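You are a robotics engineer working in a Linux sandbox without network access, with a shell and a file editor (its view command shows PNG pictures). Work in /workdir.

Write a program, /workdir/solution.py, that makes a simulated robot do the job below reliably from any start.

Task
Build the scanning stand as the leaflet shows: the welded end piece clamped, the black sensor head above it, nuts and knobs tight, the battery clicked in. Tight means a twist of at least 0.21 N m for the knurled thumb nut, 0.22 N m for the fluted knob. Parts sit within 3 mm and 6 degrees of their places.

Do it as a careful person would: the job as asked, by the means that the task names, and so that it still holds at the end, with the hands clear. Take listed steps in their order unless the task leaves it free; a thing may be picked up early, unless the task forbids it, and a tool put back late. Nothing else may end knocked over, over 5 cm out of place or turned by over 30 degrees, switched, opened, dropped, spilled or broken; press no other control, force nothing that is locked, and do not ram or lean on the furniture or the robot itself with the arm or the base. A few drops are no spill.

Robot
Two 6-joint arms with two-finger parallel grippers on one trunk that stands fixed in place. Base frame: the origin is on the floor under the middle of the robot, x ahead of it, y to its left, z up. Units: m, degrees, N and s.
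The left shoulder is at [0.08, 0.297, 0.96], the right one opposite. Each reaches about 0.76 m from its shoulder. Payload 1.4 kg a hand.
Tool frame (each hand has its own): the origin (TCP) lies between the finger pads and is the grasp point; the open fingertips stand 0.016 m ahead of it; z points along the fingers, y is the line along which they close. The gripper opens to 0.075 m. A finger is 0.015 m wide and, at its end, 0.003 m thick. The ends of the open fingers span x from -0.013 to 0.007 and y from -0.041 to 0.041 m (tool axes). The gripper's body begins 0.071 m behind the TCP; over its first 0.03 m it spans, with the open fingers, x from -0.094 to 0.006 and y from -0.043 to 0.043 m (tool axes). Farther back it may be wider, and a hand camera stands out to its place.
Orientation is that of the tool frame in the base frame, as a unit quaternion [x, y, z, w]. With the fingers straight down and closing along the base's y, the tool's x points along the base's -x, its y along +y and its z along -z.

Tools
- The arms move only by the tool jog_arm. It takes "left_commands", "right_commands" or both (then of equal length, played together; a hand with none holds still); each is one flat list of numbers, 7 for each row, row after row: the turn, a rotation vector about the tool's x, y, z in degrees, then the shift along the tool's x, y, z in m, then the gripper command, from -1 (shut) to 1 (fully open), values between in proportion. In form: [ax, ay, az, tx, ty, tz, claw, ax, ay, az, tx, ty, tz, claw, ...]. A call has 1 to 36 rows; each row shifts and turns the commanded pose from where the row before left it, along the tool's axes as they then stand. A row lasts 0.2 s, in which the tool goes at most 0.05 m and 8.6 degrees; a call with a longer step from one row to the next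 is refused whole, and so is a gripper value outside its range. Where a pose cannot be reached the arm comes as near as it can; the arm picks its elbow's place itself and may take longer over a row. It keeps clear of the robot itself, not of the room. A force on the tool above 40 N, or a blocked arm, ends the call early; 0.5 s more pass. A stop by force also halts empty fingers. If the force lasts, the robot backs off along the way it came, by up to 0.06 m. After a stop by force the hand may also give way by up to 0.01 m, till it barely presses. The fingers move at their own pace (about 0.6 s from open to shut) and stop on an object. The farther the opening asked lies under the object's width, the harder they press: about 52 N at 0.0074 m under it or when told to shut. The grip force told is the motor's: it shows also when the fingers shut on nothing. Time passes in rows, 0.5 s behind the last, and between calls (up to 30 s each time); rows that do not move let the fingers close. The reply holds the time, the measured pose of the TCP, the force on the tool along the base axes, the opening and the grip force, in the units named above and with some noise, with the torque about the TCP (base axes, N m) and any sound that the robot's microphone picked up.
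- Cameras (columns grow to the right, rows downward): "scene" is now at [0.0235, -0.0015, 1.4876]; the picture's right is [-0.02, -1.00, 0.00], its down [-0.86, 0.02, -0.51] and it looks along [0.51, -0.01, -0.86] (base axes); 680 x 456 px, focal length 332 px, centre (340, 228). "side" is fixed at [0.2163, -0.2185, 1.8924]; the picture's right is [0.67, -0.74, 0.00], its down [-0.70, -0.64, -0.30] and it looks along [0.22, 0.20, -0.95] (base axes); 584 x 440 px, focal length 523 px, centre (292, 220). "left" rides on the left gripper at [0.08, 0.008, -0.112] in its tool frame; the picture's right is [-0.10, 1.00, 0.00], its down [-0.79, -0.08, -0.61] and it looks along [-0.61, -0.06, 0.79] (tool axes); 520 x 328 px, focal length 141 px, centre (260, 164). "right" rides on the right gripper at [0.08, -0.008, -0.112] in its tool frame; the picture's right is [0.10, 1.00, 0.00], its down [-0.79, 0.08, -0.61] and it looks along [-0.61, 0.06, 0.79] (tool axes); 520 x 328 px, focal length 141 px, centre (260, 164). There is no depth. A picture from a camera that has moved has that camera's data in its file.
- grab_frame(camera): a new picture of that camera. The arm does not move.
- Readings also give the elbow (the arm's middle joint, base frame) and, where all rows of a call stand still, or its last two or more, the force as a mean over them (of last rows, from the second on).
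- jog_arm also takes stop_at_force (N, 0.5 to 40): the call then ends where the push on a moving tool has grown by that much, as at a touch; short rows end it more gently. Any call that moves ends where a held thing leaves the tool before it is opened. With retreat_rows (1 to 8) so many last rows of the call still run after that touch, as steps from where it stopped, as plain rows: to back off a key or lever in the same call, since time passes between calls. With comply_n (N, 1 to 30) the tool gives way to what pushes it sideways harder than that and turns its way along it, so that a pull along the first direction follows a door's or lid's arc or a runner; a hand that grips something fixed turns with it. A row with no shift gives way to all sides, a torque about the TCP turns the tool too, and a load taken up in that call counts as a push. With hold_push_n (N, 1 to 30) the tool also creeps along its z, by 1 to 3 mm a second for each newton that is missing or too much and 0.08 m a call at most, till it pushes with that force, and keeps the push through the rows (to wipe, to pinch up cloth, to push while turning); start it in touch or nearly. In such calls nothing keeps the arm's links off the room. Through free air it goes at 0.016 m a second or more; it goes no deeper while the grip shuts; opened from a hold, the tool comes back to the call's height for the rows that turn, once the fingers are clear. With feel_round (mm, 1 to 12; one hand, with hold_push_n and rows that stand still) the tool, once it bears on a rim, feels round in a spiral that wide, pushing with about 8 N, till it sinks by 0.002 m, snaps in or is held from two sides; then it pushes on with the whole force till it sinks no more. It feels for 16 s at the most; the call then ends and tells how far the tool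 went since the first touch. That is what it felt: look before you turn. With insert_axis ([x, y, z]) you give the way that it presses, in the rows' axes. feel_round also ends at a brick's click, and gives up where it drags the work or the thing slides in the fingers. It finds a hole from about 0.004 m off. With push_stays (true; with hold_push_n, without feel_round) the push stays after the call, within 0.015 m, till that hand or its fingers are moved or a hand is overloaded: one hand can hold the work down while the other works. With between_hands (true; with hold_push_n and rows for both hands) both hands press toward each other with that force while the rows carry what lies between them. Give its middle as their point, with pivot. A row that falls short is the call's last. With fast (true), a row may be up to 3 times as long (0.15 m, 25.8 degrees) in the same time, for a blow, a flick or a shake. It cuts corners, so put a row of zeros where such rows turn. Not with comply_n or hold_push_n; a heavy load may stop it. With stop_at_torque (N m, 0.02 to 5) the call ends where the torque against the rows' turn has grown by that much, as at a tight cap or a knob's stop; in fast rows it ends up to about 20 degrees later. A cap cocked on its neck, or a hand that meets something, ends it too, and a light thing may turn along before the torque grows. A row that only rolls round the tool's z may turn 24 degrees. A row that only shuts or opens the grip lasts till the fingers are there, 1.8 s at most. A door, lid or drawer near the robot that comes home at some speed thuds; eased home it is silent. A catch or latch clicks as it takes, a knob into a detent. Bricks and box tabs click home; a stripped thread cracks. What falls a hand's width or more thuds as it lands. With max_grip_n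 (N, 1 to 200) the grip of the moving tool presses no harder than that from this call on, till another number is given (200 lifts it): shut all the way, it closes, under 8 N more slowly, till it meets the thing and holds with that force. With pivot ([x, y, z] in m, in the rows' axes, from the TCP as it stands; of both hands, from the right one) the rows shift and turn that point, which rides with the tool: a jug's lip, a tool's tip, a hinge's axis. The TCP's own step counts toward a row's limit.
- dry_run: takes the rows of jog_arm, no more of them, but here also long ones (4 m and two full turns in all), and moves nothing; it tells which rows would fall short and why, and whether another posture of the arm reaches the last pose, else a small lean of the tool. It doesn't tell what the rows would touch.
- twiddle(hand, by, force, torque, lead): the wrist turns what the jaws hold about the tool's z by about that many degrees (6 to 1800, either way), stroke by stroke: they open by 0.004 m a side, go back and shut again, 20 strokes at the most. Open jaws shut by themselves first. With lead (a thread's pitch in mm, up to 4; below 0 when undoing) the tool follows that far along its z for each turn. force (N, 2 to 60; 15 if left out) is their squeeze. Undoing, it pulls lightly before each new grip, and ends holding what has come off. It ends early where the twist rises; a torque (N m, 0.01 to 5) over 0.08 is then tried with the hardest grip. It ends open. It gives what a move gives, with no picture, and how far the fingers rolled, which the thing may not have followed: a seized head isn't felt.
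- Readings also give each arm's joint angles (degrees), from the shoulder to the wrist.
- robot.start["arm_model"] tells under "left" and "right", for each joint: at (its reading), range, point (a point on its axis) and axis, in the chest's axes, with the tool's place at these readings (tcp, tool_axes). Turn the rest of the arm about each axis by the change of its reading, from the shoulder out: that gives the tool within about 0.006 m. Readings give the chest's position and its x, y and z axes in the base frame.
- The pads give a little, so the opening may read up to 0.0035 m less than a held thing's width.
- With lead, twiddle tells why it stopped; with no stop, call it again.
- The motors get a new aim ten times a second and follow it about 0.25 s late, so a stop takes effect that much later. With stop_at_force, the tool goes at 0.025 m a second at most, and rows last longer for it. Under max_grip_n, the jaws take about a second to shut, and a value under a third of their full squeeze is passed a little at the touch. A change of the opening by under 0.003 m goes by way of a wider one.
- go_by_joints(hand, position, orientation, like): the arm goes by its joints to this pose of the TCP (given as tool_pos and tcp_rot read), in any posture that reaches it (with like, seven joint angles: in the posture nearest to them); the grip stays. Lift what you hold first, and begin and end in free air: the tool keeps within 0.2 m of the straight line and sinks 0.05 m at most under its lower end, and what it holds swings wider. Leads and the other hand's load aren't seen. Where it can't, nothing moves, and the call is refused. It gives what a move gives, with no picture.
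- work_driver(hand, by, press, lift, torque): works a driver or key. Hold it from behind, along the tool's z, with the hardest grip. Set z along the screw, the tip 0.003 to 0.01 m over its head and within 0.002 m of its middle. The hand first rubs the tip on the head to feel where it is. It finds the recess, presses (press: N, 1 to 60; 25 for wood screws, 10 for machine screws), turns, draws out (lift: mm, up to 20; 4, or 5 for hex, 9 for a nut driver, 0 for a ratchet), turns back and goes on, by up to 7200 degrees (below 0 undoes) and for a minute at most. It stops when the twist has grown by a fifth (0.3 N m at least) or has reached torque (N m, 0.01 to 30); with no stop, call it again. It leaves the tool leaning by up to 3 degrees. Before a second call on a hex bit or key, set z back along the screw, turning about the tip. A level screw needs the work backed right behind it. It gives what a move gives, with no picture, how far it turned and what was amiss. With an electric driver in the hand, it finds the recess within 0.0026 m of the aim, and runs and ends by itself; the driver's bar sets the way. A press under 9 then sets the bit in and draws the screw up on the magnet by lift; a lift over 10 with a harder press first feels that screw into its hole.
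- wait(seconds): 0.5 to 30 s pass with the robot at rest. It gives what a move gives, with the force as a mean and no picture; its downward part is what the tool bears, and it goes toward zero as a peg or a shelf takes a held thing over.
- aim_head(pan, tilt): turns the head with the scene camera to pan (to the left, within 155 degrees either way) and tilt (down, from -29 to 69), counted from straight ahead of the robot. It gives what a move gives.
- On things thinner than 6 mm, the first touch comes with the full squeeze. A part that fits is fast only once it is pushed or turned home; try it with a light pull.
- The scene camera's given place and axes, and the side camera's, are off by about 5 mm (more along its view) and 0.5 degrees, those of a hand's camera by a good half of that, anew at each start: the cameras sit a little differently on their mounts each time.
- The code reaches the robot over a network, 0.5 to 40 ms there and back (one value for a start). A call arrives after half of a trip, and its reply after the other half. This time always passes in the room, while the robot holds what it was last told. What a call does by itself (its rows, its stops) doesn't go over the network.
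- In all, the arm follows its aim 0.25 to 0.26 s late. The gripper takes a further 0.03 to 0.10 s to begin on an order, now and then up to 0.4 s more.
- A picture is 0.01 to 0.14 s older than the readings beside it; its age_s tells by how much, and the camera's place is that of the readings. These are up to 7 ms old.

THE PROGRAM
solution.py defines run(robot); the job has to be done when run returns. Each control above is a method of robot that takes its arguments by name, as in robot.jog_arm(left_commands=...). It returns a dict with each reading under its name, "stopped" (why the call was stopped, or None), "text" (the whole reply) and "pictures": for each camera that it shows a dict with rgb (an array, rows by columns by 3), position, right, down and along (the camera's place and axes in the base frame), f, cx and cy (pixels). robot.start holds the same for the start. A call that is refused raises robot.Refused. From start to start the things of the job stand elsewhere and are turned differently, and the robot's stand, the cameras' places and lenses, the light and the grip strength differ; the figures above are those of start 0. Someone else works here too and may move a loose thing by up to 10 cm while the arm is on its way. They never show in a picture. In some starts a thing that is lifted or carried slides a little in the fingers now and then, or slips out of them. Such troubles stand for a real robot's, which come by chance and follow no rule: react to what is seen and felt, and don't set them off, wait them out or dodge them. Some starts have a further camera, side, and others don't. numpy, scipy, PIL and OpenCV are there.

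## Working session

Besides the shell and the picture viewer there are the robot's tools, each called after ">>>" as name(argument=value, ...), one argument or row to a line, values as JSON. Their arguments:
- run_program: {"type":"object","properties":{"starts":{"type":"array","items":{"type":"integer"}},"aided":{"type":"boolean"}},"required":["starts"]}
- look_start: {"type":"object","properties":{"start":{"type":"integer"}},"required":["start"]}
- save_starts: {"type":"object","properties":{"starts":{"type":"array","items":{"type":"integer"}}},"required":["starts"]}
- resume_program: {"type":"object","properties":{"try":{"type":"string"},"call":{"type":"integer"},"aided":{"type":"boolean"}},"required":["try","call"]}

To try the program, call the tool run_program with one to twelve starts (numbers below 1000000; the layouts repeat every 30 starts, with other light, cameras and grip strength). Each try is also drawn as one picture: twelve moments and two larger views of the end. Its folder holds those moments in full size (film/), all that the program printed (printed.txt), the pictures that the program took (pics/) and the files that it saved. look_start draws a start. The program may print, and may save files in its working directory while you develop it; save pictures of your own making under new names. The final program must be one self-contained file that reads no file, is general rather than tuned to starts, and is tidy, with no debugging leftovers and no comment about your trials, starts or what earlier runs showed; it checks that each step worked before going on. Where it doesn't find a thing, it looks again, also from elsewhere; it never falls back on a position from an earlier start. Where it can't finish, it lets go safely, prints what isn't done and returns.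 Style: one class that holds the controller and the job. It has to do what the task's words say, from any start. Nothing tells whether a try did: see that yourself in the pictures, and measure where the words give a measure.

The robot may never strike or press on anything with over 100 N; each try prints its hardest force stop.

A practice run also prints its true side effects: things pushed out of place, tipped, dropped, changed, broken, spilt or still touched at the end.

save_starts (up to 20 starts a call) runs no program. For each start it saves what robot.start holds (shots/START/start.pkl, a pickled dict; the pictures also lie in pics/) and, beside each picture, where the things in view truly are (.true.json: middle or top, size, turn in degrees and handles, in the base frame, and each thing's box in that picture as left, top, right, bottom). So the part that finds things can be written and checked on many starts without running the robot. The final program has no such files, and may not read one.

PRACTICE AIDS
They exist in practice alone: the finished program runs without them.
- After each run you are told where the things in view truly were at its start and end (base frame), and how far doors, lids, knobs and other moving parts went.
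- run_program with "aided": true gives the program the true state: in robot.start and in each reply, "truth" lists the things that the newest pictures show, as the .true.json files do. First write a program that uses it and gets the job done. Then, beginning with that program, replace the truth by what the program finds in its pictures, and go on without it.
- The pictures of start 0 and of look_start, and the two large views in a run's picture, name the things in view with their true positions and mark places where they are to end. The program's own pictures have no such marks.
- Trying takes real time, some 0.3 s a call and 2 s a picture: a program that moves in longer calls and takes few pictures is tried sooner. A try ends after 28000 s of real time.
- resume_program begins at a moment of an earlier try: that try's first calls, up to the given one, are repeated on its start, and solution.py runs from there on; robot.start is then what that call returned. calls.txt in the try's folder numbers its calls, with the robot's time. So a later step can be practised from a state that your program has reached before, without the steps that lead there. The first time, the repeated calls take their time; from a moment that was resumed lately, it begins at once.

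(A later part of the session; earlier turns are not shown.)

```bash
cd /workdir/dev && ls && wc -l p[0-9]*.py && cat build.sh && cat p10_geom.py p20_shapes.py
```

```text
an1.py
an10.py
an11.py
an12.py
an13.py
an14.py
an15.py
an16.py
an17.py
an18.py
an19.py
an2.py
an20.py
an21.py
an22.py
an23.py
an24.py
an25.py
an26.py
an27.py
an28.py
an29.py
an3.py
an30.py
an31.py
an32.py
an33.py
an4.py
an5.py
an6.py
an7.py
an8.py
an9.py
avg.py
base0.py
build.sh
cal.pkl
dbg.py
e1.py
e2.py
e3.py
e4.py
e5.py
e6.py
e7.py
e8.py
e9.py
ed.py
fake.py
hush.py
kin.pkl
leaf.py
m0.py
m1.py
o3.txt
o5.txt
o7.txt
p10_geom.py
p20_shapes.py
p30_vision.py
p40_arm.py
p50_parts.py
p60_spot.py
p70_motion.py
p80_calib.py
p81_find.py
p82_plan.py
p83_handle.py
p84_insert.py
pl.py
u.py
   93 p10_geom.py
   86 p20_shapes.py
  209 p30_vision.py
  204 p40_arm.py
  143 p50_parts.py
  185 p60_spot.py
  240 p70_motion.py
  116 p80_calib.py
  137 p81_find.py
   96 p82_plan.py
   91 p83_handle.py
   73 p84_insert.py
 1673 total
cd /workdir/dev; if [ -z "$1" ]; then cat p[0-9]*.py > ../solution.py; else cat p[0-9]*.py dbg.py "$@" > ../solution.py; fi; python3 -m py_compile ../solution.py
"""Builds the scanning stand with two arms, guided by the head and hand cameras.

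Poses are 4 x 4 matrices in metres, shapes are written in millimetres, angles in degrees.
"""
from contextlib import suppress
from functools import cache
from types import SimpleNamespace as Record

import cv2
import numpy as np
from scipy.sparse.csgraph import dijkstra
from scipy.spatial import ConvexHull
from scipy.spatial.transform import Rotation

MM = 0.001
X, Y, Z = np.eye(3)
ORIGIN = np.eye(4)
SIDES = (1, -1)


# ------------------------------------------------------------------ poses

def unit(v):
    return v / np.maximum(np.linalg.norm(v, axis=-1, keepdims=True), 1e-12)


def pose(shift=(0, 0, 0), turn=(0, 0, 0)):
    """The pose, or stack of poses, with this shift and this rotation vector."""
    shift, turn = np.broadcast_arrays(np.asarray(shift, float), np.asarray(turn, float))
    out = np.zeros(shift.shape[:-1] + (4, 4))
    turned = Rotation.from_rotvec(np.radians(turn.reshape(-1, 3)))
    out[..., :3, :3] = turned.as_matrix().reshape(shift.shape + (3,))
    out[..., :3, 3] = shift
    out[..., 3, 3] = 1
    return out


def spin(axis, degrees):
    """The turn, or stack of turns, about this unit axis."""
    cross, turn = np.zeros((4, 4)), np.radians(degrees)[..., None, None]
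    cross[:3, :3] = (0, -axis[2], axis[1]), (axis[2], 0, -axis[0]), (-axis[1], axis[0], 0)
    return ORIGIN + np.sin(turn) * cross + (1 - np.cos(turn)) * (cross @ cross)


def small_motion(six):
    return pose(six[..., :3], six[..., 3:])


def inverse(frame):
    out = np.zeros_like(frame)
    out[..., :3, :3] = np.swapaxes(frame[..., :3, :3], -1, -2)
    out[..., :3, 3] = -np.einsum('...ij,...j->...i', out[..., :3, :3], frame[..., :3, 3])
    out[..., 3, 3] = 1
    return out


def apply(frame, points):
    """Points of a frame in its parent's axes; a stack of frames gives a stack of point sets."""
    moved = points @ np.swapaxes(frame[..., :3, :3], -1, -2)
    return moved + (frame[..., None, :3, 3] if np.ndim(points) > 1 else frame[..., :3, 3])


def shifted(frame, shift):
    out = frame.copy()
    out[..., :3, 3] += shift
    return out


def about(point, motion):
    """The motion, taken about this point."""
    return pose(point) @ motion @ pose(-np.asarray(point))


def turn_between(start, end):
    """The rotation vector, in the parent's axes, that turns start into end."""
    return Rotation.from_matrix(end[:3, :3] @ start[:3, :3].T).as_rotvec(degrees=True)


def between(start, end, shares):
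    """Poses on the straight way from start to end."""
    out = pose(turn=np.outer(shares, turn_between(start, end))) @ start
    out[:, :3, 3] = start[:3, 3] + np.outer(shares, end[:3, 3] - start[:3, 3])
    return out


def angle(a, b):
    return np.degrees(np.arccos(np.clip(np.sum(unit(a) * unit(b), -1), -1, 1)))


def heading(v):
    return np.degrees(np.arctan2(v[..., 1], v[..., 0]))


# ----------------------------------------------------------------- shapes
# A shape is a set of convex solids and a table of edge samples. Each sample holds its place,
# its tangent, the normals of the two faces that meet there, and the length that it stands for.

def edge_samples(start, end, normal_a, normal_b, step=1.5):
    length = np.linalg.norm(end - start)
    count = max(1, round(length / step))
    places = start + np.outer((np.arange(count) + 0.5) / count, end - start)
    rest = np.r_[(end - start) / length, normal_a, normal_b, length / count * MM]
    return np.c_[places * MM, np.tile(rest, (count, 1))]


def solid(points, step=1.5):
    """The convex solid round these points."""
    points = np.asarray(points, float)
    hull = ConvexHull(points)
    normals, edges = hull.equations[:, :3], []
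    for face, (corners, neighbours) in enumerate(zip(hull.simplices, hull.neighbors)):
        for k, other in enumerate(neighbours):
            if other > face and normals[face] @ normals[other] < 0.9999:
                ends = points[np.delete(corners, k)]
                edges.append(edge_samples(*ends, normals[face], normals[other], step))
    planes = np.unique(hull.equations.round(5), axis=0) * [1, 1, 1, MM]
    corners = points[hull.vertices] * MM
    one = Record(corners=corners, planes=planes, colour=None, half=np.ptp(corners, axis=0) / 2,
                 middle=(corners.min(0) + corners.max(0)) / 2, round=len(corners) > 30)
    return Record(edges=np.vstack(edges), solids=[one])


def corners_of(xs, ys, zs):
    return np.stack(np.meshgrid(xs, ys, zs, indexing='ij'), -1).reshape(-1, 3).astype(float)


def box(length, width, low, high, x=0, y=0, step=1.5):
    xs, ys = (x - length / 2, x + length / 2), (y - width / 2, y + width / 2)
    return solid(corners_of(xs, ys, (low, high)), step)


def rim(radius, z, x=0, y=0, count=24):
    turns = np.arange(count) * 2 * np.pi / count
    radius = radius * 2 / (1 + np.cos(np.pi / count))
    return np.c_[x + radius * np.cos(turns), y + radius * np.sin(turns), np.full(count, z)]


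def lathed(*profile, x=0, y=0):
    """The round solid through these (radius, height) pairs."""
    return solid(np.vstack([rim(radius, z, x, y, 32) for radius, z in profile]))


def ball(radius, z):
    slopes = np.radians(np.linspace(-82, 82, 12))
    return lathed(*zip(radius * np.cos(slopes), z + radius * np.sin(slopes)))


def drawn(points, normal=Z, closed=True):
    """A line on a face: the rim of a hole or the border of a marking."""
    points = np.asarray(points, float)
    ends = np.roll(points, -1, 0) if closed else points[1:]
    edges = [edge_samples(a, b, normal, normal) for a, b in zip(points, ends)]
    return Record(edges=np.vstack(edges), solids=[])


def circle(radius, z, x=0, y=0, normal=Z):
    return drawn(rim(radius, z, x, y), normal)


def window(length, width, z, x=0, y=0):
    signs = np.array([(1, 1), (1, -1), (-1, -1), (-1, 1)])
    return drawn(np.c_[signs * (length / 2, width / 2) + (x, y), np.full(4, z)])


def painted(colour, *pieces):
    shape = joined(*pieces)
    shape.solids = [Record(**{**vars(one), 'colour': colour}) for one in shape.solids]
    return shape


def joined(*pieces):
    shape = Record(edges=np.vstack([piece.edges for piece in pieces]),
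                   solids=[one for piece in pieces for one in piece.solids])
    shape.points = np.vstack([one.corners for one in shape.solids] or [shape.edges[:, :3]])
    shape.middle = (shape.points.min(0) + shape.points.max(0)) / 2
    shape.radius = np.linalg.norm(shape.points - shape.middle, axis=1).max()
    return shape
```

```bash
cd /workdir/dev && cat p30_vision.py p40_arm.py
```

```text
# ----------------------------------------------------------------- seeing
# A view is a picture with its camera's pose, focal length and centre.

def view_of(picture):
    axes = np.stack([picture['right'], picture['down'], picture['along']], 1)
    rgb = np.asarray(picture['rgb'], np.float32)
    return Record(pose=pose(picture['position'], turn_between(np.eye(3), axes)), rgb=rgb,
                  focal=picture['f'], centre=np.array([picture['cx'], picture['cy']]) - 0.5,
                  floor=np.float32(0.15 * rgb.mean() + 1), fields={}, colours=None)


def project(view, points):
    """Pixel places and depths of points."""
    local = apply(inverse(view.pose), points)
    depth = np.maximum(local[..., 2], 1e-3)
    return local[..., :2] / depth[..., None] * view.focal + view.centre, depth


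def in_picture(view, pixels, border=3):
    size = np.array(view.rgb.shape[1::-1])
    return ((pixels > border) & (pixels < size - 1 - border)).all(-1)


def ray_to_height(view, pixels, height):
    """Where the rays through these pixels meet a level plane."""
    flat = (np.asarray(pixels, float) - view.centre) / view.focal
    rays = np.concatenate([flat, np.ones_like(flat[..., :1])], -1) @ view.pose[:3, :3].T
    eye = view.pose[:3, 3]
    return eye + rays * (height - eye[2]) / np.minimum(rays[..., 2:], -1e-3)


def sample(image, pixels, smooth=cv2.INTER_LINEAR):
    grid = pixels.reshape(-1, pixels.shape[-2], 2).astype(np.float32)
    values = cv2.remap(image, grid, None, smooth, borderMode=cv2.BORDER_REPLICATE)
    return values.reshape(pixels.shape[:-1] + image.shape[2:])


def hidden(eye, points, bodies, margin):
    """Which points lie behind one of these (shape, pose) bodies, grown by the margin."""
    out = np.zeros(len(points), bool)
    for shape, frame in bodies:
        back = inverse(frame)
        starts, end = apply(back, points), apply(back, eye)
        rays = unit(end - starts)
        for one in shape.solids:
            middle, planes, reach = one.middle, one.planes, np.linalg.norm(one.half) + abs(margin)
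            along = np.maximum(np.sum((middle - starts) * rays, 1), 0)
            miss = np.linalg.norm(starts + rays * along[:, None] - middle, axis=1)
            near = np.flatnonzero((miss < reach) & ~out)
            if len(near):
                first = starts[near] @ planes[:, :3].T + planes[:, 3] - margin
                fall = first - (planes[:, :3] @ end + planes[:, 3] - margin)
                cut = first / np.where(fall == 0, 1e-12, fall)
                enter = np.where(fall >= 0, cut, 0).max(1).clip(0, None)
                leave = np.where(fall < 0, cut, 1).min(1).clip(None, 1)
                out[near] = enter < leave
    return out


def outline(view, shape, frame, screens=(), most=300):
    """The places and tangents, in the shape's axes, of its edges that show in the view."""
    edges, eye = shape.edges, view.pose[:3, 3]
    to_eye = unit(apply(inverse(frame), eye) - edges[:, :3])
    face_a, face_b = np.sum(to_eye * edges[:, 6:9], 1), np.sum(to_eye * edges[:, 9:12], 1)
    bend = np.sum(edges[:, 6:9] * edges[:, 9:12], 1)
    sharp = (bend < 0.75) | (bend > 0.99995)
    edges = edges[(face_a * face_b < 0) | sharp & (np.minimum(face_a, face_b) > 0.15)]
    points = apply(frame, edges[:, :3])
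    pixels, depth = project(view, points)
    ahead = project(view, apply(frame, edges[:, :3] + edges[:, 3:6] * edges[:, 12:]))[0]
    length = np.linalg.norm(ahead - pixels, axis=1) * (in_picture(view, pixels) & (depth > 0.02))
    marks = np.floor(np.cumsum(length) / max(1.0, length.sum() / most))
    picked = np.flatnonzero(np.diff(marks, prepend=0))
    picked = picked[~hidden(eye, points[picked], [(shape, frame)], -0.1 * MM)]
    picked = picked[~hidden(eye, points[picked], screens, 1.5 * MM)]
    return edges[picked, :3], edges[picked, 3:6]


def pixels_and_normals(view, frame, places, tangents):
    pixels = project(view, apply(frame, places))[0]
    along = unit(project(view, apply(frame, places + tangents * 0.1 * MM))[0] - pixels)
    return pixels, np.stack([-along[..., 1], along[..., 0]], -1)


def edge_field(view, blur):
    """Edge strength from 0 to 1, as a vector at twice the edge's angle, blurred."""
    if blur not in view.fields:
        smooth = np.log(cv2.GaussianBlur(view.rgb, (0, 0), 0.7) + view.floor)
        dx, dy = (cv2.Sobel(smooth, -1, *order, scale=1 / 8) for order in ((1, 0), (0, 1)))
        field = np.dstack([(dx * dx - dy * dy).sum(2), (2 * dx * dy).sum(2)])
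        field /= np.linalg.norm(field, axis=2, keepdims=True) + 0.006
        view.fields[blur] = cv2.GaussianBlur(field, (0, 0), blur) if blur else field
    return view.fields[blur]


def edge_support(view, frames, places, tangents, blur=0):
    """How well the outline lies on the picture's edges at each of these poses, up to 1."""
    pixels, normals = pixels_and_normals(view, frames, places, tangents)
    doubled = np.stack([normals[..., 0] ** 2 - normals[..., 1] ** 2,
                        2 * normals[..., 0] * normals[..., 1]], -1)
    agreement = np.sum(sample(edge_field(view, blur), pixels) * doubled, -1)
    return (agreement * in_picture(view, pixels)).mean(-1)


def nearest_edges(view, pixels, normals, reach):
    """For each pixel, the step along its normal to the likeliest edge and that edge's weight."""
    steps = np.arange(-reach - 1, reach + 1.01, 0.5)
    line = pixels[:, None] + steps[:, None] * normals[:, None]
    aside = normals[:, None, ::-1] * (0.6, -0.6)
    profile = sum(sample(view.rgb, line + k * aside, cv2.INTER_CUBIC) for k in (-1, 1)) / 2
    level = profile.mean(1, keepdims=True) + view.floor
    slope = np.linalg.norm((profile[:, 2:] - profile[:, :-2]) / level, axis=2)
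    before, here, after = slope[:, :-2], slope[:, 1:-1], slope[:, 2:]
    steps = steps[2:-2]
    strength = np.where((here >= before) & (here > after), here ** 2 / (here ** 2 + 0.015), 0)
    best = np.argmax(strength * np.exp(-(steps / reach) ** 2), 1)
    at = np.arange(len(best)), best
    curve = np.maximum(2 * here[at] - before[at] - after[at], 1e-6)
    return steps[best] + np.clip(0.25 * (after[at] - before[at]) / curve, -0.5, 0.5), strength[at]


def fit(views, shape, frame, freedom, reaches=(4, 3, 2, 2), start=None, most=300):
    """Moves a shape onto the edges in these (view, screens) pairs.

    The columns of freedom are the motions about the shape's middle, each a shift and a rotation
    vector, by which it may be off frame at one sigma. Returns the pose, the amounts of these
    motions, what the pictures tell about the amounts, and the share of edges that were found.
    """
    middle = apply(frame, shape.middle)
    amounts = np.zeros(freedom.shape[1]) if start is None else start.copy()
    identity = np.eye(len(amounts))
    told, found, count = 0 * identity, 0.0, 0

    def moved():
        return about(middle, pose(*np.split(freedom @ amounts, 2))) @ frame

    for turn, reach in enumerate(reaches):
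        now, rows = moved(), []
        if turn % 2 == 0:
            outlines = [outline(view, shape, now, screens, most) for view, screens in views]
        for (view, _), (places, tangents) in zip(views, outlines):
            if len(places) < 4:
                continue
            pixels, normals = pixels_and_normals(view, now, places, tangents)
            points = apply(now, places)
            pull = np.stack([np.sum((project(view, points + 1e-5 * axis)[0] - pixels) * normals, 1)
                             for axis in (X, Y, Z)], 1) / 1e-5
            lever = np.cross(points - apply(now, shape.middle), pull)
            rows.append(np.column_stack([*nearest_edges(view, pixels, normals, reach),
                                         np.c_[pull, np.radians(lever)] @ freedom]))
        if not rows:
            break
        rows = np.vstack(rows)
        gaps, strength, effect = rows[:, 0], rows[:, 1], rows[:, 2:]
        step = 0 * amounts
        for width in reach * np.array([0.6, 0.4, 0.25, 0.2]):
            left = gaps - effect @ step
            weight = strength / (1 + (left / width) ** 2) ** 2 / (0.3 * reach) ** 2
            told = effect.T @ (effect * weight[:, None])
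            step = np.linalg.solve(told + identity, effect.T @ (weight * gaps) - amounts)
        amounts += step
        count = len(gaps)
        found = np.mean((np.abs(gaps - effect @ step) < 0.8) & (strength > 0.2))
    return Record(pose=moved(), amounts=amounts, told=told, found=found, count=count)


def search(view, screens, shape, frame, freedom, tries=3000):
    """Like fit in one view, for a shape that may be many pixels off."""
    places, tangents = outline(view, shape, frame, screens, 200)
    if len(places) < 20:
        return fit([(view, screens)], shape, frame, freedom)
    chance, middle = np.random.default_rng(0), apply(frame, shape.middle)
    basis = np.linalg.svd(freedom, full_matrices=False)[2]
    amounts = chance.normal(size=(tries, len(basis))) @ basis
    for blur, spread in ((5, 0.3), (3, 0.1), (2, 0.04), (1, 0)):
        frames = about(middle, small_motion(amounts @ freedom.T)) @ frame
        best = amounts[np.argsort(-edge_support(view, frames, places, tangents, blur))[:20]]
        nudges = chance.normal(0, spread, (1000, len(basis))) @ basis
        amounts = np.r_[best, np.repeat(best, 50, 0) + nudges]
    fits = [fit([(view, screens)], shape, frame, freedom, (6, 4, 3, 2, 2, 2), start, 500)
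            for start in best[:3]]
    return max(fits, key=lambda one: one.found)


def sweep(view, shape, frame, spans):
    """The pose, within these spans in x, y and yaw of frame, at which a shape shows best."""
    spans = np.array(spans, float)
    for blur, steps in ((3, (0.01, 0.01, 3)), (1, (0.002, 0.002, 1))):
        places, tangents = outline(view, shape, frame, most=160)
        xs, ys, yaws = (np.arange(-span, span + 1e-6, step) for span, step in zip(spans, steps))
        shifts, found = pose(corners_of(xs, ys, (0,))), []
        for yaw in yaws:
            frames = shifts @ about(frame[:3, 3], spin(Z, yaw)) @ frame
            support = edge_support(view, frames, places, tangents, blur)
            found.append((support.max(), frames[np.argmax(support)]))
        frame, spans = max(found, key=lambda one: one[0])[1], np.array(steps)
    return frame


def camera_freedom(view, point, shift=6 * MM, turn=0.5):
    """How a thing at this point seems to move when the camera is off its given pose."""
    freedom = np.diag([shift] * 3 + [turn] * 3)
    freedom[:3, 3:] = np.cross(np.radians(freedom[3:, 3:]), point - view.pose[:3, 3]).T
    return freedom


LEVEL, LEVEL_TURN = np.eye(6)[:, :2], np.eye(6)[:, 5:]


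# ------------------------------------------------------------------- arms

AXES = (Z, Y, Y, Y, X, Z)
LINKS = pose([(0.02, 0, 0), (0, 0, 0.264), (0.245, 0, 0.06), (0, 0, -0.074), (0, 0, 0),
              (-0.044, 0, -0.1663)])
MASSES = [(1, 1.47, (0, 0, 0.13)), (2, 0.98, (0.12, 0, 0.055)), (3, 0.47, (0.055, 0, -0.055)),
          (4, 0.4, (0, 0, 0)), (5, 0.6, (0, 0, -0.055))]
STRAIGHT = -76.24
LOWEST = np.array([-140, -80, STRAIGHT + 8, -174, -84, -117])
HIGHEST = np.array([140, 115, 80, -4, 84, 117])
RESERVE = np.array([2, 2, 6, 1.8, 3, 0.8])
FINGERS_DOWN = spin(Y, 180)
EYE = np.array([0.08, 0, -0.112])

# About how far each joint trails its command through friction, and its N m for each degree.
DRAG = np.array([0.27, 0.8, 0.6, 0.65, 0.35, 0.4])
STIFFNESS = np.radians([80, 80, 80, 10, 10, 10])

# What the readings may be off by: small motions of the camera on the hand, of the arm's foot and
# of the hand; the joints' offsets, their give for each N m and their play; and the loss of reach
# with the elbow nearly straight. USUAL holds the likeliest values and DOUBT their sigmas.
MOUNT, FOOT, WANDER, OFFSET, GIVE, PLAY = (slice(first, first + 6) for first in range(0, 36, 6))
SHORT = 36
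USUAL = np.r_[np.zeros(24), (0, 0.05, 0.035, 0.5, 0.9, 0), (0.16, 0.05, 0, 0, 0.05, 0.05), 3 * MM]
DOUBT = np.r_[[3 * MM] * 3, [0.25] * 3, [10 * MM] * 3, [1.0] * 3, [0.8 * MM] * 3, [0.25] * 3,
              (1, 1, 1, 3, 2, 4), (0.01, 0.03, 0.03, 0.25, 0.4, 0.01), [0.06] * 6, 3 * MM]

UPPER_ARM, FOREARM = 0.264, np.hypot(0.245, 0.06)
BENDS = np.linspace(0, 175, 701)
SPANS = np.abs(UPPER_ARM + FOREARM * np.exp(1j * np.radians(BENDS)))


def straightness(bend):
    """How strongly an error of reach tells on the elbow; 1 at a bend of 20 degrees."""
    lever = np.sin(np.radians(np.maximum(bend, 6) / 2))
    return 0.188 * lever / (lever ** 2 + 0.0025)


def chain(joints, short=0.0):
    """The poses of the six links and of the tool, in the axes of the arm's foot."""
    frames, frame = [], np.eye(4)
    for k in range(6):
        frames.append(frame @ spin(AXES[k], joints[..., k]))
        frame = frames[-1] @ LINKS[k]
        if k == 2:
            loss = np.asarray(short * straightness(joints[..., 2] - STRAIGHT) ** 2)[..., None]
            frame = shifted(frame, -loss * unit((frame - frames[1])[..., :3, 3]))
    return frames + [frame @ FINGERS_DOWN]


def joints_for(tool, short=0.0):
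    """The joint angles for a tool pose in the foot's axes; out of reach the arm is straight."""
    wrist = apply(tool, np.array([-0.044, 0, -0.1663]))
    swing = heading(wrist)
    hand = (spin(Z, -swing) @ tool @ FINGERS_DOWN)[..., :3, :3]
    pitch = np.arctan2(hand[..., 0, 2], hand[..., 2, 2])
    out = np.hypot(wrist[..., 0], wrist[..., 1]) - 0.02 + 0.074 * np.sin(pitch)
    up = wrist[..., 2] + 0.074 * np.cos(pitch)
    spans = SPANS - short * straightness(BENDS) ** 2
    widest = np.argmax(spans)
    bend = np.radians(np.interp(-np.hypot(out, up), -spans[widest:], BENDS[widest:], left=0))
    shoulder = np.arctan2(out, up) - np.angle(UPPER_ARM + FOREARM * np.exp(1j * bend))
    elbow = bend + np.radians(STRAIGHT)
    rest = [shoulder, elbow, pitch - shoulder - elbow, -np.arcsin(hand[..., 1, 2].clip(-1, 1)),
            np.arctan2(hand[..., 1, 0], hand[..., 1, 1])]
    return np.stack([swing, *np.degrees(rest)], -1)


def weight_torques(joints):
    frames, torques = chain(joints), np.zeros_like(joints)
    for link, mass, centre in MASSES:
        at = apply(frames[link], np.array(centre, float))
        for k in range(link + 1):
            moment = np.cross(at - frames[k][..., :3, 3], -9.81 * mass * Z)
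            torques[..., k] += np.sum(moment * (frames[k][..., :3, :3] @ AXES[k]), -1)
    return torques


def strain(joints, point, force):
    """How far the command must lead the joints to exert a force at this point of the tool."""
    *frames, tool = chain(joints)
    torques = [np.sum(np.cross(apply(tool, point) - frame[..., :3, 3], force)
                      * (frame[..., :3, :3] @ axis), -1) for frame, axis in zip(frames, AXES)]
    return np.stack(torques, -1) / STIFFNESS


def joint_errors(errors, joints, sides):
    """By how much the joints truly stand off their readings, on these sides of their play."""
    return (errors[..., OFFSET] + errors[..., GIVE] * weight_torques(joints)
            - errors[..., PLAY] * sides)


def true_tool(arm, errors):
    """Where the tool truly is on the bench, given these errors of the readings."""
    joints = arm.joints + joint_errors(errors, arm.joints, arm.sides)
    return (small_motion(errors[..., FOOT]) @ arm.foot @ chain(joints, errors[..., SHORT])[-1]
            @ small_motion(errors[..., WANDER]))


def true_chain(arm, joints):
    """The links and the tool on the bench, at these true joint angles."""
    foot = small_motion(arm.errors[FOOT]) @ arm.foot
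    return foot @ np.array(chain(joints, arm.errors[SHORT]))


def posture(arm, tools):
    """The true joint angles that put the tool at these poses on the bench."""
    foot, wander = small_motion(arm.errors[FOOT]) @ arm.foot, small_motion(arm.errors[WANDER])
    return joints_for(inverse(foot) @ tools @ inverse(wander), arm.errors[SHORT])


def leeway(arm, joints):
    """How far the joint nearest to its limit is from it, be it truly or as it reads."""
    both = np.array([joints, joints - arm.errors[OFFSET]])
    return np.minimum(both - LOWEST, HIGHEST - both).min((0, -1))


# A finger from its tip to its root: z, the least x and the thickness.
FINGER = np.array([(16, -5, 2.5), (10, -10, 3.2), (-8, -23, 6), (-34, -48, 16), (-50, -68, 23),
                   (-71, -94, 23)])


def finger_outline(gap):
    half = gap / 2 / MM
    line = [(6.5, half + 22.95, -50), (6.5, half + 16, -34), (6.5, half + 5.9, -8),
            (6.5, half + 2.57, 14.2), (6.5, half, 14.2), (-10.1, half, 10), (-24, half, -10),
            (-35.2, half, -28)]
    facing = np.array([0.6, 0, -0.8])
    return joined(*[drawn(np.array(line) * (1, s, 1), facing, closed=False) for s in SIDES])


@cache
def hand_shape(gap_mm):
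    pieces = [solid(corners_of((-94, 8), (-50, 50), (-105, -68)), 50),
              lathed((34, -105), (34, -200), x=-44)]
    for s in SIDES:
        for section in (FINGER[:3], FINGER[2:]):
            pieces.append(solid(np.vstack([
                corners_of((x, 6.5), (s * gap_mm / 2, s * (gap_mm / 2 + thick)), (z,))
                for z, x, thick in section]), 50))
    return joined(*pieces)


@cache
def hand_balls(side, gap_mm):
    """Balls, as rows of place and radius in the tool's axes, that cover the hand and camera."""
    balls = [(x, y, -88, 23) for x in (-77, -44, -11) for y in (-33, 0, 33)]
    balls += [(-44, 0, z, 40) for z in (-125, -155, -185)] + [(84, 8 * side, -117, 21)]
    balls += [(x, 4 * side, -120, 11) for x in (5, 22, 39, 56)]
    for z in (14, 9, 3, -4, -12, -22, -33, -45, -58):
        least, thick = (np.interp(-z, -FINGER[:, 0], FINGER[:, k]) for k in (1, 2))
        radius = thick / 2 + np.interp(-z, (-14, 20), (0.6, 3))
        count = int((6.5 - least - thick) / (1.6 * radius + 1)) + 2
        balls += [(x, s * (gap_mm + thick) / 2, z, radius) for s in SIDES
                  for x in np.linspace(least + thick / 2, 6.5 - thick / 2, count)]
    return np.array(balls) * MM


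TRUNK = joined(box(480, 960, 0, 905, x=-65), lathed((70, 900), (70, 1550)),
               *[lathed((80, 900), (80, 1000), x=60, y=300 * s) for s in SIDES])
LINK_BALLS = {2: np.array([(x, 0, 60, 42) for x in (50, 100, 150, 200, 245)]) * MM,
              3: np.array([(45, 0, -25, 42), (45, 0, -74, 45), (0, 0, -74, 42)]) * MM}
LINK_SHAPES = {1: joined(box(90, 100, -50, 310)), 2: joined(box(330, 90, -45, 100, x=120)),
               3: joined(box(130, 90, -115, 40, x=25)), 6: joined(box(100, 46, -134, -98, x=52))}


def arm_bodies(arm):
    """The arm's links and its hand as (shape, pose) bodies."""
    frames = true_chain(arm, arm.posture)
    return ([(shape, frames[link]) for link, shape in LINK_SHAPES.items()]
            + [(hand_shape(round(arm.gap / MM)), arm.tool)])


def arm_room(arm, joints, gap, bodies, load=np.zeros((0, 4)), enough=0.03):
    """The arm's distance from the bodies in these postures; load holds more balls on the hand."""
    frames = true_chain(arm, joints)
    balls = {**LINK_BALLS, 6: np.r_[hand_balls(arm.side, round(gap / MM)), load]}
    centres = [apply(frames[link], rows[:, :3]) for link, rows in balls.items()]
    radii = np.vstack(list(balls.values()))[:, 3]
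    return room(np.concatenate(centres, -2), radii, bodies, enough)


def room(centres, radii, bodies, enough=0.03):
    """For each set of balls, the least distance to these bodies, capped at enough."""
    points = centres.reshape(-1, 3)
    radii = np.broadcast_to(radii, centres.shape[:-1]).ravel()
    free = np.full(len(points), enough)
    for shape, frame in bodies:
        corners = apply(frame, shape.points)
        near = np.arange(len(points))
        for k in (2, 1, 0):
            at, margin = points[near, k], radii[near] + enough
            near = near[(at > corners[:, k].min() - margin) & (at < corners[:, k].max() + margin)]
        local = apply(inverse(frame), points[near])
        for one in shape.solids if len(near) else ():
            off = local - one.middle
            over = np.abs(off) - one.half
            if one.round:
                over = np.c_[np.hypot(off[:, 0], off[:, 1]) - one.half[0], over[:, 2]]
            distance = np.linalg.norm(over.clip(0, None), axis=1) + over.max(1).clip(None, 0)
            free[near] = np.minimum(free[near], distance - radii[near])
    return free.reshape(centres.shape[:-1]).min(-1)
```

```bash
cd /workdir/dev && cat p50_parts.py p60_spot.py
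```

```text
# ------------------------------------------------------------------- kit
# The bench's axes have their origin on the table top under the middle of the base plate.

DECK = 22
BLACK_RINGS = [(27, -50), (27, 50), (-27, 0)]
YELLOW_RINGS = [(-27, -50), (-27, 50)]
WHITE_RINGS = [(62, -100), (-62, 100)]
SPARE_HOLES = [(62, 0), (-62, 0), (62, 100), (-62, -100)]
HOLES = np.array([(*at, 0) for at in BLACK_RINGS + YELLOW_RINGS + WHITE_RINGS + SPARE_HOLES]) * MM

PLATE = joined(
    box(180, 340, 0.5, DECK, step=3),
    *[circle(11.45, DECK, *at) for at in BLACK_RINGS + YELLOW_RINGS + WHITE_RINGS],
    *[circle(5.1, DECK, *at) for at in YELLOW_RINGS + WHITE_RINGS + SPARE_HOLES],
    *[painted('black', box(31.2, 31.2, DECK, 52, y=148 * s), window(18.5, 18.5, 52, y=148 * s),
              *[box(3.8, 13.3, DECK, 29.5, x, 103 * s) for x in (13.8, -13.8)]) for s in SIDES],
    *[lathed((3.8, DECK), (3.8, 64), y=84 * s) for s in SIDES])
TABLE = joined(box(712, 1280, -40, 0, x=124, step=99))
LEAFLET = joined(box(2, 420, 0, 297, x=1, step=3))
RACKS = joined(
    box(88.5, 184, 0, 20, -121, 310, step=3),
    box(95, 12, 0, 16.5, 7.5, 371.5), box(95, 12, 0, 16.5, 7.5, 392),
    box(38, 102, 0, 4, 113, 318), *[box(28.5, 28.5, 4, 27, 113, 318 + 32 * s) for s in SIDES],
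    box(12, 180, 0, 4, -156), *[box(70, 12, 0, 14, -156, 90 * s) for s in SIDES])
POST_RACK = pose([(113 * MM, (318 + 32 * s) * MM, 4 * MM) for s in SIDES])

# What has the colour of a part on the plate and the racks without being one.
MARKS = joined(
    *[lathed((11.5, DECK - 1), (11.5, DECK), x=x, y=y)
      for x, y in BLACK_RINGS + YELLOW_RINGS + WHITE_RINGS],
    *[lathed((5.5, DECK - 1), (5.5, DECK), x=x, y=y)
      for x, y in SPARE_HOLES + [(x, y) for x in (-76, 76) for y in (-156, 156)]
      + [(x, y) for x in (-145, -97) for y in (239, 287, 335, 383)]],
    *[piece for s in SIDES for piece in (box(31.5, 31.5, DECK, 52, y=148 * s),
                                         box(32, 13.5, DECK, 29.5, y=103 * s))],
    box(95, 9, 0, 16.5, 7.5, 382))


def grips(height, width, ways=(0,), xs=(0,), bite=8, cost=0.0, tilts=range(-63, 73, 9)):
    """Grips at these points of a part, which the fingertips pass by the bite.

    The hand leans by each of the tilts toward each of the ways.
    """
    return [Record(width=width * MM, cost=cost, point=np.array([x, 0, height]) * MM,
                   tool=pose((x * MM, 0, height * MM), way * Z) @ spin(Y, 180 - tilt)
                   @ pose((MM, 0, (bite - 16) * MM)))
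            for x in xs for way in ways for tilt in tilts]


def entry(depth, lean=0, tip=(0, 0, 0), ways=range(0, 360, 30)):
    """How a part enters its seat: its tip meets the mouth at this depth above its end place.

    It is stroked over the mouth along one of the ways, leaning so that its low edge catches:
    forward for a peg, backward for a hole.
    """
    return Record(depth=depth * MM, lean=lean, tip=np.array(tip) * MM,
                  ways=spin(Z, np.array(ways))[:, :3, 0])


def kind(shape, folds, weight, seats, entry, grips, rests=(0 * Y,)):
    """A sort of part.

    It looks alike so many times in a turn, and comes to rest tipped by the given rotation vectors.
    """
    tipped = pose(turn=rests)
    grips = [grip for grip in grips
             for balls in [hand_balls(0, round(grip.width / MM) + 8)]
             if room(apply(grip.tool, balls[:, :3]), balls[:, 3], [(shape, ORIGIN)]) > 0]
    return Record(shape=shape, twins=spin(Z, np.arange(folds) * 360 / folds), round=folds == ROUND,
                  colour=next(one.colour for one in shape.solids if one.colour), grips=grips,
                  rests=shifted(tipped, -apply(tipped, shape.points).min(1) * Z), weight=weight,
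                  seats=[pose(np.array(seat[:3]) * MM, seat[3] * Z) for seat in seats],
                  **vars(entry))


ROUND = 24
STEM = lathed((4.8, 0), (4.8, 14))
BOTH_WAYS, ACROSS, DIAGONALS = (0, 180), (90, 270), (45, 135, 225, 315)
ALL_ROUND = range(-171, 181, 9)
PEGS = ('rest button', 'locating pin', 'reference target')

# The parts in the leaflet's order.
KINDS = {
    'rest button': kind(
        joined(STEM, painted('black', lathed((9.85, 14.2), (9.85, 27.8)))),
        ROUND, 0, [(*at, 8, 0) for at in BLACK_RINGS], entry(14, 9),
        grips(24, 20, bite=7) + grips(22, 20, bite=5, cost=0.3, tilts=ALL_ROUND),
        (0 * Y, 90 * Y, 70 * Y, 180 * Y)),
    'locating pin': kind(
        painted('brass', STEM, lathed((7.9, 14.2), (7.9, 27.6)),
                lathed((3.9, 27.6), (3.9, 34), (1.8, 41))),
        ROUND, 0, [(*at, 8, 0) for at in YELLOW_RINGS], entry(14, 9),
        grips(24, 16, bite=7) + grips(22, 16, bite=5, cost=0.3, tilts=ALL_ROUND),
        (0 * Y, 90 * Y)),
    'welded end piece': kind(
        painted('olive', box(130, 80, 0, 2.8), box(60, 40, 2.8, 43), window(56, 36, 43),
                circle(4.3, 2.8, 50, -27), circle(4.3, 2.8, -50, -27)),
        1, 0, [(0, 0, 36, -90)], entry(13, tip=(0, -27, 0)),
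        grips(28, 40, BOTH_WAYS, bite=12) + grips(28, 60, ACROSS, bite=12, cost=0.5)),
    'strap clamp': kind(
        painted('red', box(10, 22, 0, 16.8, x=-22), circle(4.5, 27, -3),
                solid(np.r_[corners_of((-27, 16), (-11, 11), (16.8, 27)),
                            corners_of((27,), (-8.9, 8.9), (16.8, 22.5))])),
        1, 0, [(0, -81, DECK, 90), (0, 81, DECK, -90)], entry(25, -8, (-3, 0, 17)),
        grips(22, 22, BOTH_WAYS, (-8,)) + grips(25, 22, BOTH_WAYS, (-8,), bite=6, cost=0.3),
        (21 * Y, 0 * Y, 90 * X, -90 * X, 180 * X)),
    'knurled thumb nut': kind(
        painted('brass', lathed((10.5, 0), (10.5, 5.3)), lathed((13.7, 5.3), (13.7, 16)),
                circle(4.15, 16)),
        ROUND, 0, [(0, -84, 49, 0), (0, 84, 49, 0)], entry(15, -8),
        grips(11, 27) + grips(11, 27, bite=5, cost=0.3), (0 * Y, 90 * Y)),
    'reference target': kind(
        joined(STEM, lathed((4.2, 26), (4.2, 34)),
               painted('white', lathed((7.8, 14.3), (7.8, 26)), ball(12, 44))),
        ROUND, 0, [(*at, 8, 0) for at in WHITE_RINGS], entry(14, 9),
        grips(44, 24, tilts=range(-135, 136, 9)), (0 * Y, 81 * Y, 48 * Y)),
    'square post': kind(
        joined(painted('steel', box(18, 18, 0, 152)), lathed((3.8, 152), (3.8, 173))),
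        4, 0, [(0, -148, DECK, 0), (0, 148, DECK, 0)], entry(30, 5, ways=DIAGONALS),
        grips(135, 18, bite=16) + grips(100, 18, bite=16), (0 * Y, 90 * Y)),
    'sensor bridge': kind(
        painted('blue', box(324, 56, 0, 10, step=3), circle(18, 10),
                *[joined(box(5, 40, 10, 16, 43 * s), circle(4.4, 10, 148 * s)) for s in SIDES]),
        2, 0, [(0, 0, 174, 90)], entry(21, -8, ways=ACROSS),
        grips(5, 56, bite=12) + grips(8, 56, bite=5, cost=1)
        + grips(5, 56, xs=(-25, 25), bite=12, cost=3), (0 * X, 20 * X)),
    'fluted knob': kind(
        painted('black', lathed((8, 0), (8, 7)), lathed((17, 7), (17, 18), (11, 20.5), (3, 22))),
        ROUND, 0, [(0, -148, 184, 0), (0, 148, 184, 0)], entry(11, -8),
        grips(13, 34, bite=9) + grips(13, 34, bite=5, cost=0.3), (0 * Y, 38 * Y, 180 * Y)),
    'black sensor head': kind(
        joined(lathed((15.5, 0), (15.5, 15.5)), box(80, 50, 15.5, 21),
               painted('black', box(79, 49, 21, 73), box(50, 38, 73, 81), window(44, 32, 81))),
        2, 0, [(0, 0, 168.5, 90)], entry(15.5),
        grips(55, 50, bite=14) + grips(62, 50, xs=(-20, 20), bite=14, cost=2)
        + grips(82, 50, (90,), bite=4, cost=4)),
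    'battery': kind(
        painted('orange', box(42, 30, 0, 28)),
        2, 0, [(0, 0, 241.5, 90)], entry(8, 4, ways=DIAGONALS),
        grips(21, 30) + grips(21, 42, (90,))),
}


# --------------------------------------------------------- spotting parts

def ramp(values, none, full):
    return np.clip((values - none) / (full - none), 0, 1)


def cover(view, bodies, colour=None):
    """The pixels that these bodies, or their solids of one colour, take up."""
    mask = np.zeros(view.rgb.shape[:2], np.uint8)
    for shape, frame in bodies:
        for one in shape.solids:
            if colour in (None, one.colour):
                pixels, depth = project(view, apply(frame, one.corners))
                if depth.max() > 0.01:
                    corners = np.int32(pixels.clip(-1e4, 1e4) * 16)
                    cv2.fillConvexPoly(mask, cv2.convexHull(corners), 1, shift=4)
    return mask


def grown(mask, pixels):
    return cv2.dilate(mask, cv2.getStructuringElement(cv2.MORPH_ELLIPSE, (2 * pixels + 1,) * 2))


def colour_maps(view, screens):
    """For each colour of the kit, how much each pixel has it, judged against the table's wood."""
    spots = corners_of(np.arange(-0.21, 0.4, 0.02), np.arange(-0.57, 0.58, 0.02), (0.002,))
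    pixels, depth = project(view, spots)
    bare = in_picture(view, pixels) & (depth > 0.03) & ~hidden(view.pose[:3, 3], spots, screens, 0)
    wood = sample(view.rgb, pixels[None, bare])[0] if bare.any() else view.rgb.reshape(-1, 3)
    red, green, blue = np.moveaxis(np.log(view.rgb / np.median(wood + 1, 0) + 0.04), 2, 0)
    blur = [cv2.GaussianBlur(one, (0, 0), 0.7) for one in (green - red, blue - green)]
    light, (greener, bluer) = np.maximum(red, green - 0.15), blur
    return {
        'black': ramp(light, -0.55, -0.95) * ramp(greener, -0.4, -0.2) * ramp(greener, 0.6, 0.4)
        * ramp(bluer, -0.45, -0.2),
        'brass': ramp(bluer, -0.22, -0.5) * ramp(greener, -0.48, -0.36) * ramp(greener, 0.12, 0.04),
        'red': ramp(greener, -0.25, -0.5) * ramp(bluer, -0.45, -0.25),
        'orange': ramp(greener, -0.08, -0.2) * ramp(bluer, -0.04, -0.2),
        'steel': ramp(bluer + greener, 0.04, 0.14) * ramp(light, -1, -0.7),
        'white': ramp(np.maximum(bluer, bluer / 2 + 1.5 * greener), 0.06, 0.18)
        * ramp(light, -0.7, -0.3) * ramp(greener, 0.5, 0.35),
        'olive': np.maximum(ramp(greener - 0.55 * bluer, 0.05, 0.11) * ramp(greener, 0.02, 0.07),
                            ramp(light, -0.6, -1) * ramp(bluer, 0.15, 0))
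        * ramp(greener, 0.45, 0.3) * ramp(greener, -0.25, -0.1),
        'blue': ramp(greener, 0.33, 0.55)}


def evidence(view, bodies):
    """For each colour: 1 where it shows unexplained, -1 where not, near 0 where things confuse."""
    fixed = [(PLATE, ORIGIN), (RACKS, ORIGIN)]
    rows, columns = np.indices(view.rgb.shape[:2])
    ground = ray_to_height(view, np.dstack([columns, rows]), 0.015) - TABLE.middle
    on_table = (np.abs(ground[..., :2]) < TABLE.solids[0].half[:2] + 0.01).all(-1)
    on_table &= ground[..., 0] + np.abs(ground[..., 1]) < 0.8
    grey = grown(cover(view, fixed), 2) > 0
    busy = (grown(cover(view, bodies + [(MARKS, ORIGIN)]), 2) > 0) | ~on_table
    maps = {}
    for colour, share in view.colours.items():
        confusing = busy | grey & (colour in ('white', 'steel', 'olive'))
        trust = np.where(share > 0.5, np.where(confusing, 0.1, 1), np.where(busy, 0.3, 1))
        maps[colour] = np.float32((2 * share - 1) * trust)
    return maps


def likeness(view, maps, kind, frame, screens=(), slide=0.0):
    """How much the picture looks like the part at this pose, up to about 2.

    The part may slide level by this share of its size in the picture; its best pose comes second.
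    """
    middle = apply(frame, kind.shape.middle)
    pixels, depth = project(view, apply(frame, kind.shape.points))
    places, tangents = outline(view, kind.shape, frame, screens, 100)
    if depth.min() < 0.02 or len(places) < 6:
        return 0.0, frame
    corner, size = np.floor(pixels.min(0)) - 5, np.int32(np.ptp(pixels, axis=0)) + 12
    crop = Record(pose=view.pose, focal=view.focal, centre=view.centre - corner,
                  rgb=np.empty((*size[::-1], 0)))
    inside = cover(crop, [(kind.shape, frame)], kind.colour)
    whole = grown(cover(crop, [(kind.shape, frame)]), 1)
    steps = np.linspace(-1, 1, 11) * slide * np.sqrt(whole.sum()) if slide else (0,)
    shifts = corners_of(steps, steps, (0,))[:, None, :2]

    def over(mask):
        spots = np.argwhere(mask)[:, ::-1] + corner
        return sample(maps[kind.colour], spots[::len(spots) // 250 + 1] + shifts)

    if not inside.any():
        return 0.0, frame
    frames = shifted(np.repeat(frame[None], len(shifts), 0), ray_to_height(
        view, project(view, middle)[0] + shifts[:, 0], middle[2]) - middle if slide else 0)
    score = (over(inside).mean(1) - 1.5 * over(grown(whole, 2) - whole).clip(0, 1).mean(1)
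             + 1.5 * edge_support(view, frames, places, tangents, 1 if slide else 0))
    return score.max(), frames[np.argmax(score)]


def ground_height(points):
    """The height of the table, the plate or the peg block under these points."""
    heights = np.zeros(points.shape[:-1])
    for one in (PLATE.solids[0], RACKS.solids[0]):
        heights[(np.abs(points - one.middle) < one.half)[..., :2].all(-1)] = one.corners[:, 2].max()
    return heights


def higher_than(level, bodies):
    """The bodies without those of their solids that end at this level or under it."""
    return [(Record(points=shape.points, solids=[
        one for one in shape.solids if apply(frame, one.corners)[:, 2].max() > level + MM]), frame)
        for shape, frame in bodies]


def blobs(view, maps, kind, centre, reach):
    """Places within reach of the centre where the part's colour gathers."""
    steps, found = np.arange(-reach, reach, 3 * MM), []
    for level in (0, DECK * MM):
        grid = corners_of(centre[0] + steps, centre[1] + steps, (level,))
        grid = grid.reshape(len(steps), len(steps), 3)
        pixels, depth = project(view, grid + min(kind.shape.middle[2], 0.035) * Z)
        share = sample(maps[kind.colour], pixels) * (in_picture(view, pixels) & (depth > 0.03))
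        share = cv2.GaussianBlur(ramp(share, 0.12, 1), (0, 0), 0.45 * kind.shape.radius / (3 * MM),
                                 borderType=cv2.BORDER_CONSTANT)
        peaks = (share >= cv2.dilate(share, np.ones((5, 5)))) & (share > 0.08)
        if level:
            peaks &= ground_height(grid) > 0
        found += zip(share[peaks], grid[peaks])
    return [place for _, place in sorted(found, key=lambda one: -one[0])]


def rest_poses(kind, rests, step):
    """Poses in which the part can lie with its middle over the origin, and how odd each is."""
    for rest in rests:
        folds = len(kind.twins) if abs(rest[2, 2]) > 0.99 else 1
        odd = 0.25 * (rest[2, 2] < 0.9)
        for yaw in np.arange(0, 360 / folds - 1, 30 if odd else step):
            frame = spin(Z, yaw) @ rest
            yield shifted(frame, -apply(frame, kind.shape.middle) * (1, 1, 0)), odd


def settled(shots, kind, frame, tip=1.0, rise=1.5 * MM):
    """The part's likeness and pose after a fit to these (view, maps, screens) shots."""
    freedom = np.diag([6 * MM, 6 * MM, rise, tip, tip, 12])
    frame = fit([(view, screens) for view, _, screens in shots], kind.shape, frame, freedom,
                (4, 3, 2, 2) if len(shots) > 1 else (3, 2, 2, 2)).pose
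    return np.mean([likeness(view, maps, kind, frame, screens)[0]
                    for view, maps, screens in shots]), frame


def best_pose(shots, kind, place):
    """The likeness and pose of a part that rests about here."""
    view, maps, _ = shots[0]
    guesses = [(*likeness(view, maps, kind, shifted(frame, place), slide=0.45), odd)
               for frame, odd in rest_poses(kind, kind.rests, 5 if kind.shape.radius > 0.1 else 15)]
    guesses.sort(key=lambda one: one[2] - one[0])
    rise, fits = 10 * MM if kind.shape.radius > 0.1 else 1.5 * MM, []
    for score, frame, odd in guesses[:2 + 2 * len(shots)]:
        if score >= guesses[0][0] - 0.5:
            frame = likeness(view, maps, kind, frame, slide=0.15)[1]
            score, frame = settled(shots, kind, frame, rise=rise)
            fits.append((score - odd - 0.15 * (place[2] > 0), frame))
    return max(fits, key=lambda one: one[0])


LIKELY = 0.7

# Large parts are looked for first, so that their patches are not taken for small ones.
SEARCH_ORDER = [('sensor bridge', 'welded end piece', 'battery'),
                ('black sensor head', 'strap clamp'),
                ('fluted knob', 'rest button', 'knurled thumb nut', 'locating pin',
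                 'reference target'),
                ('square post',)]


def middle_of(part):
    return apply(part.pose, part.kind.shape.middle)


def offset(part, frame):
    """How far the part's tip is from where it would be at this pose."""
    return apply(part.pose, part.kind.tip) - apply(frame, part.kind.tip)


def apart(a, b):
    """The level distance between points."""
    return np.linalg.norm((a - b)[..., :2], axis=-1)
```

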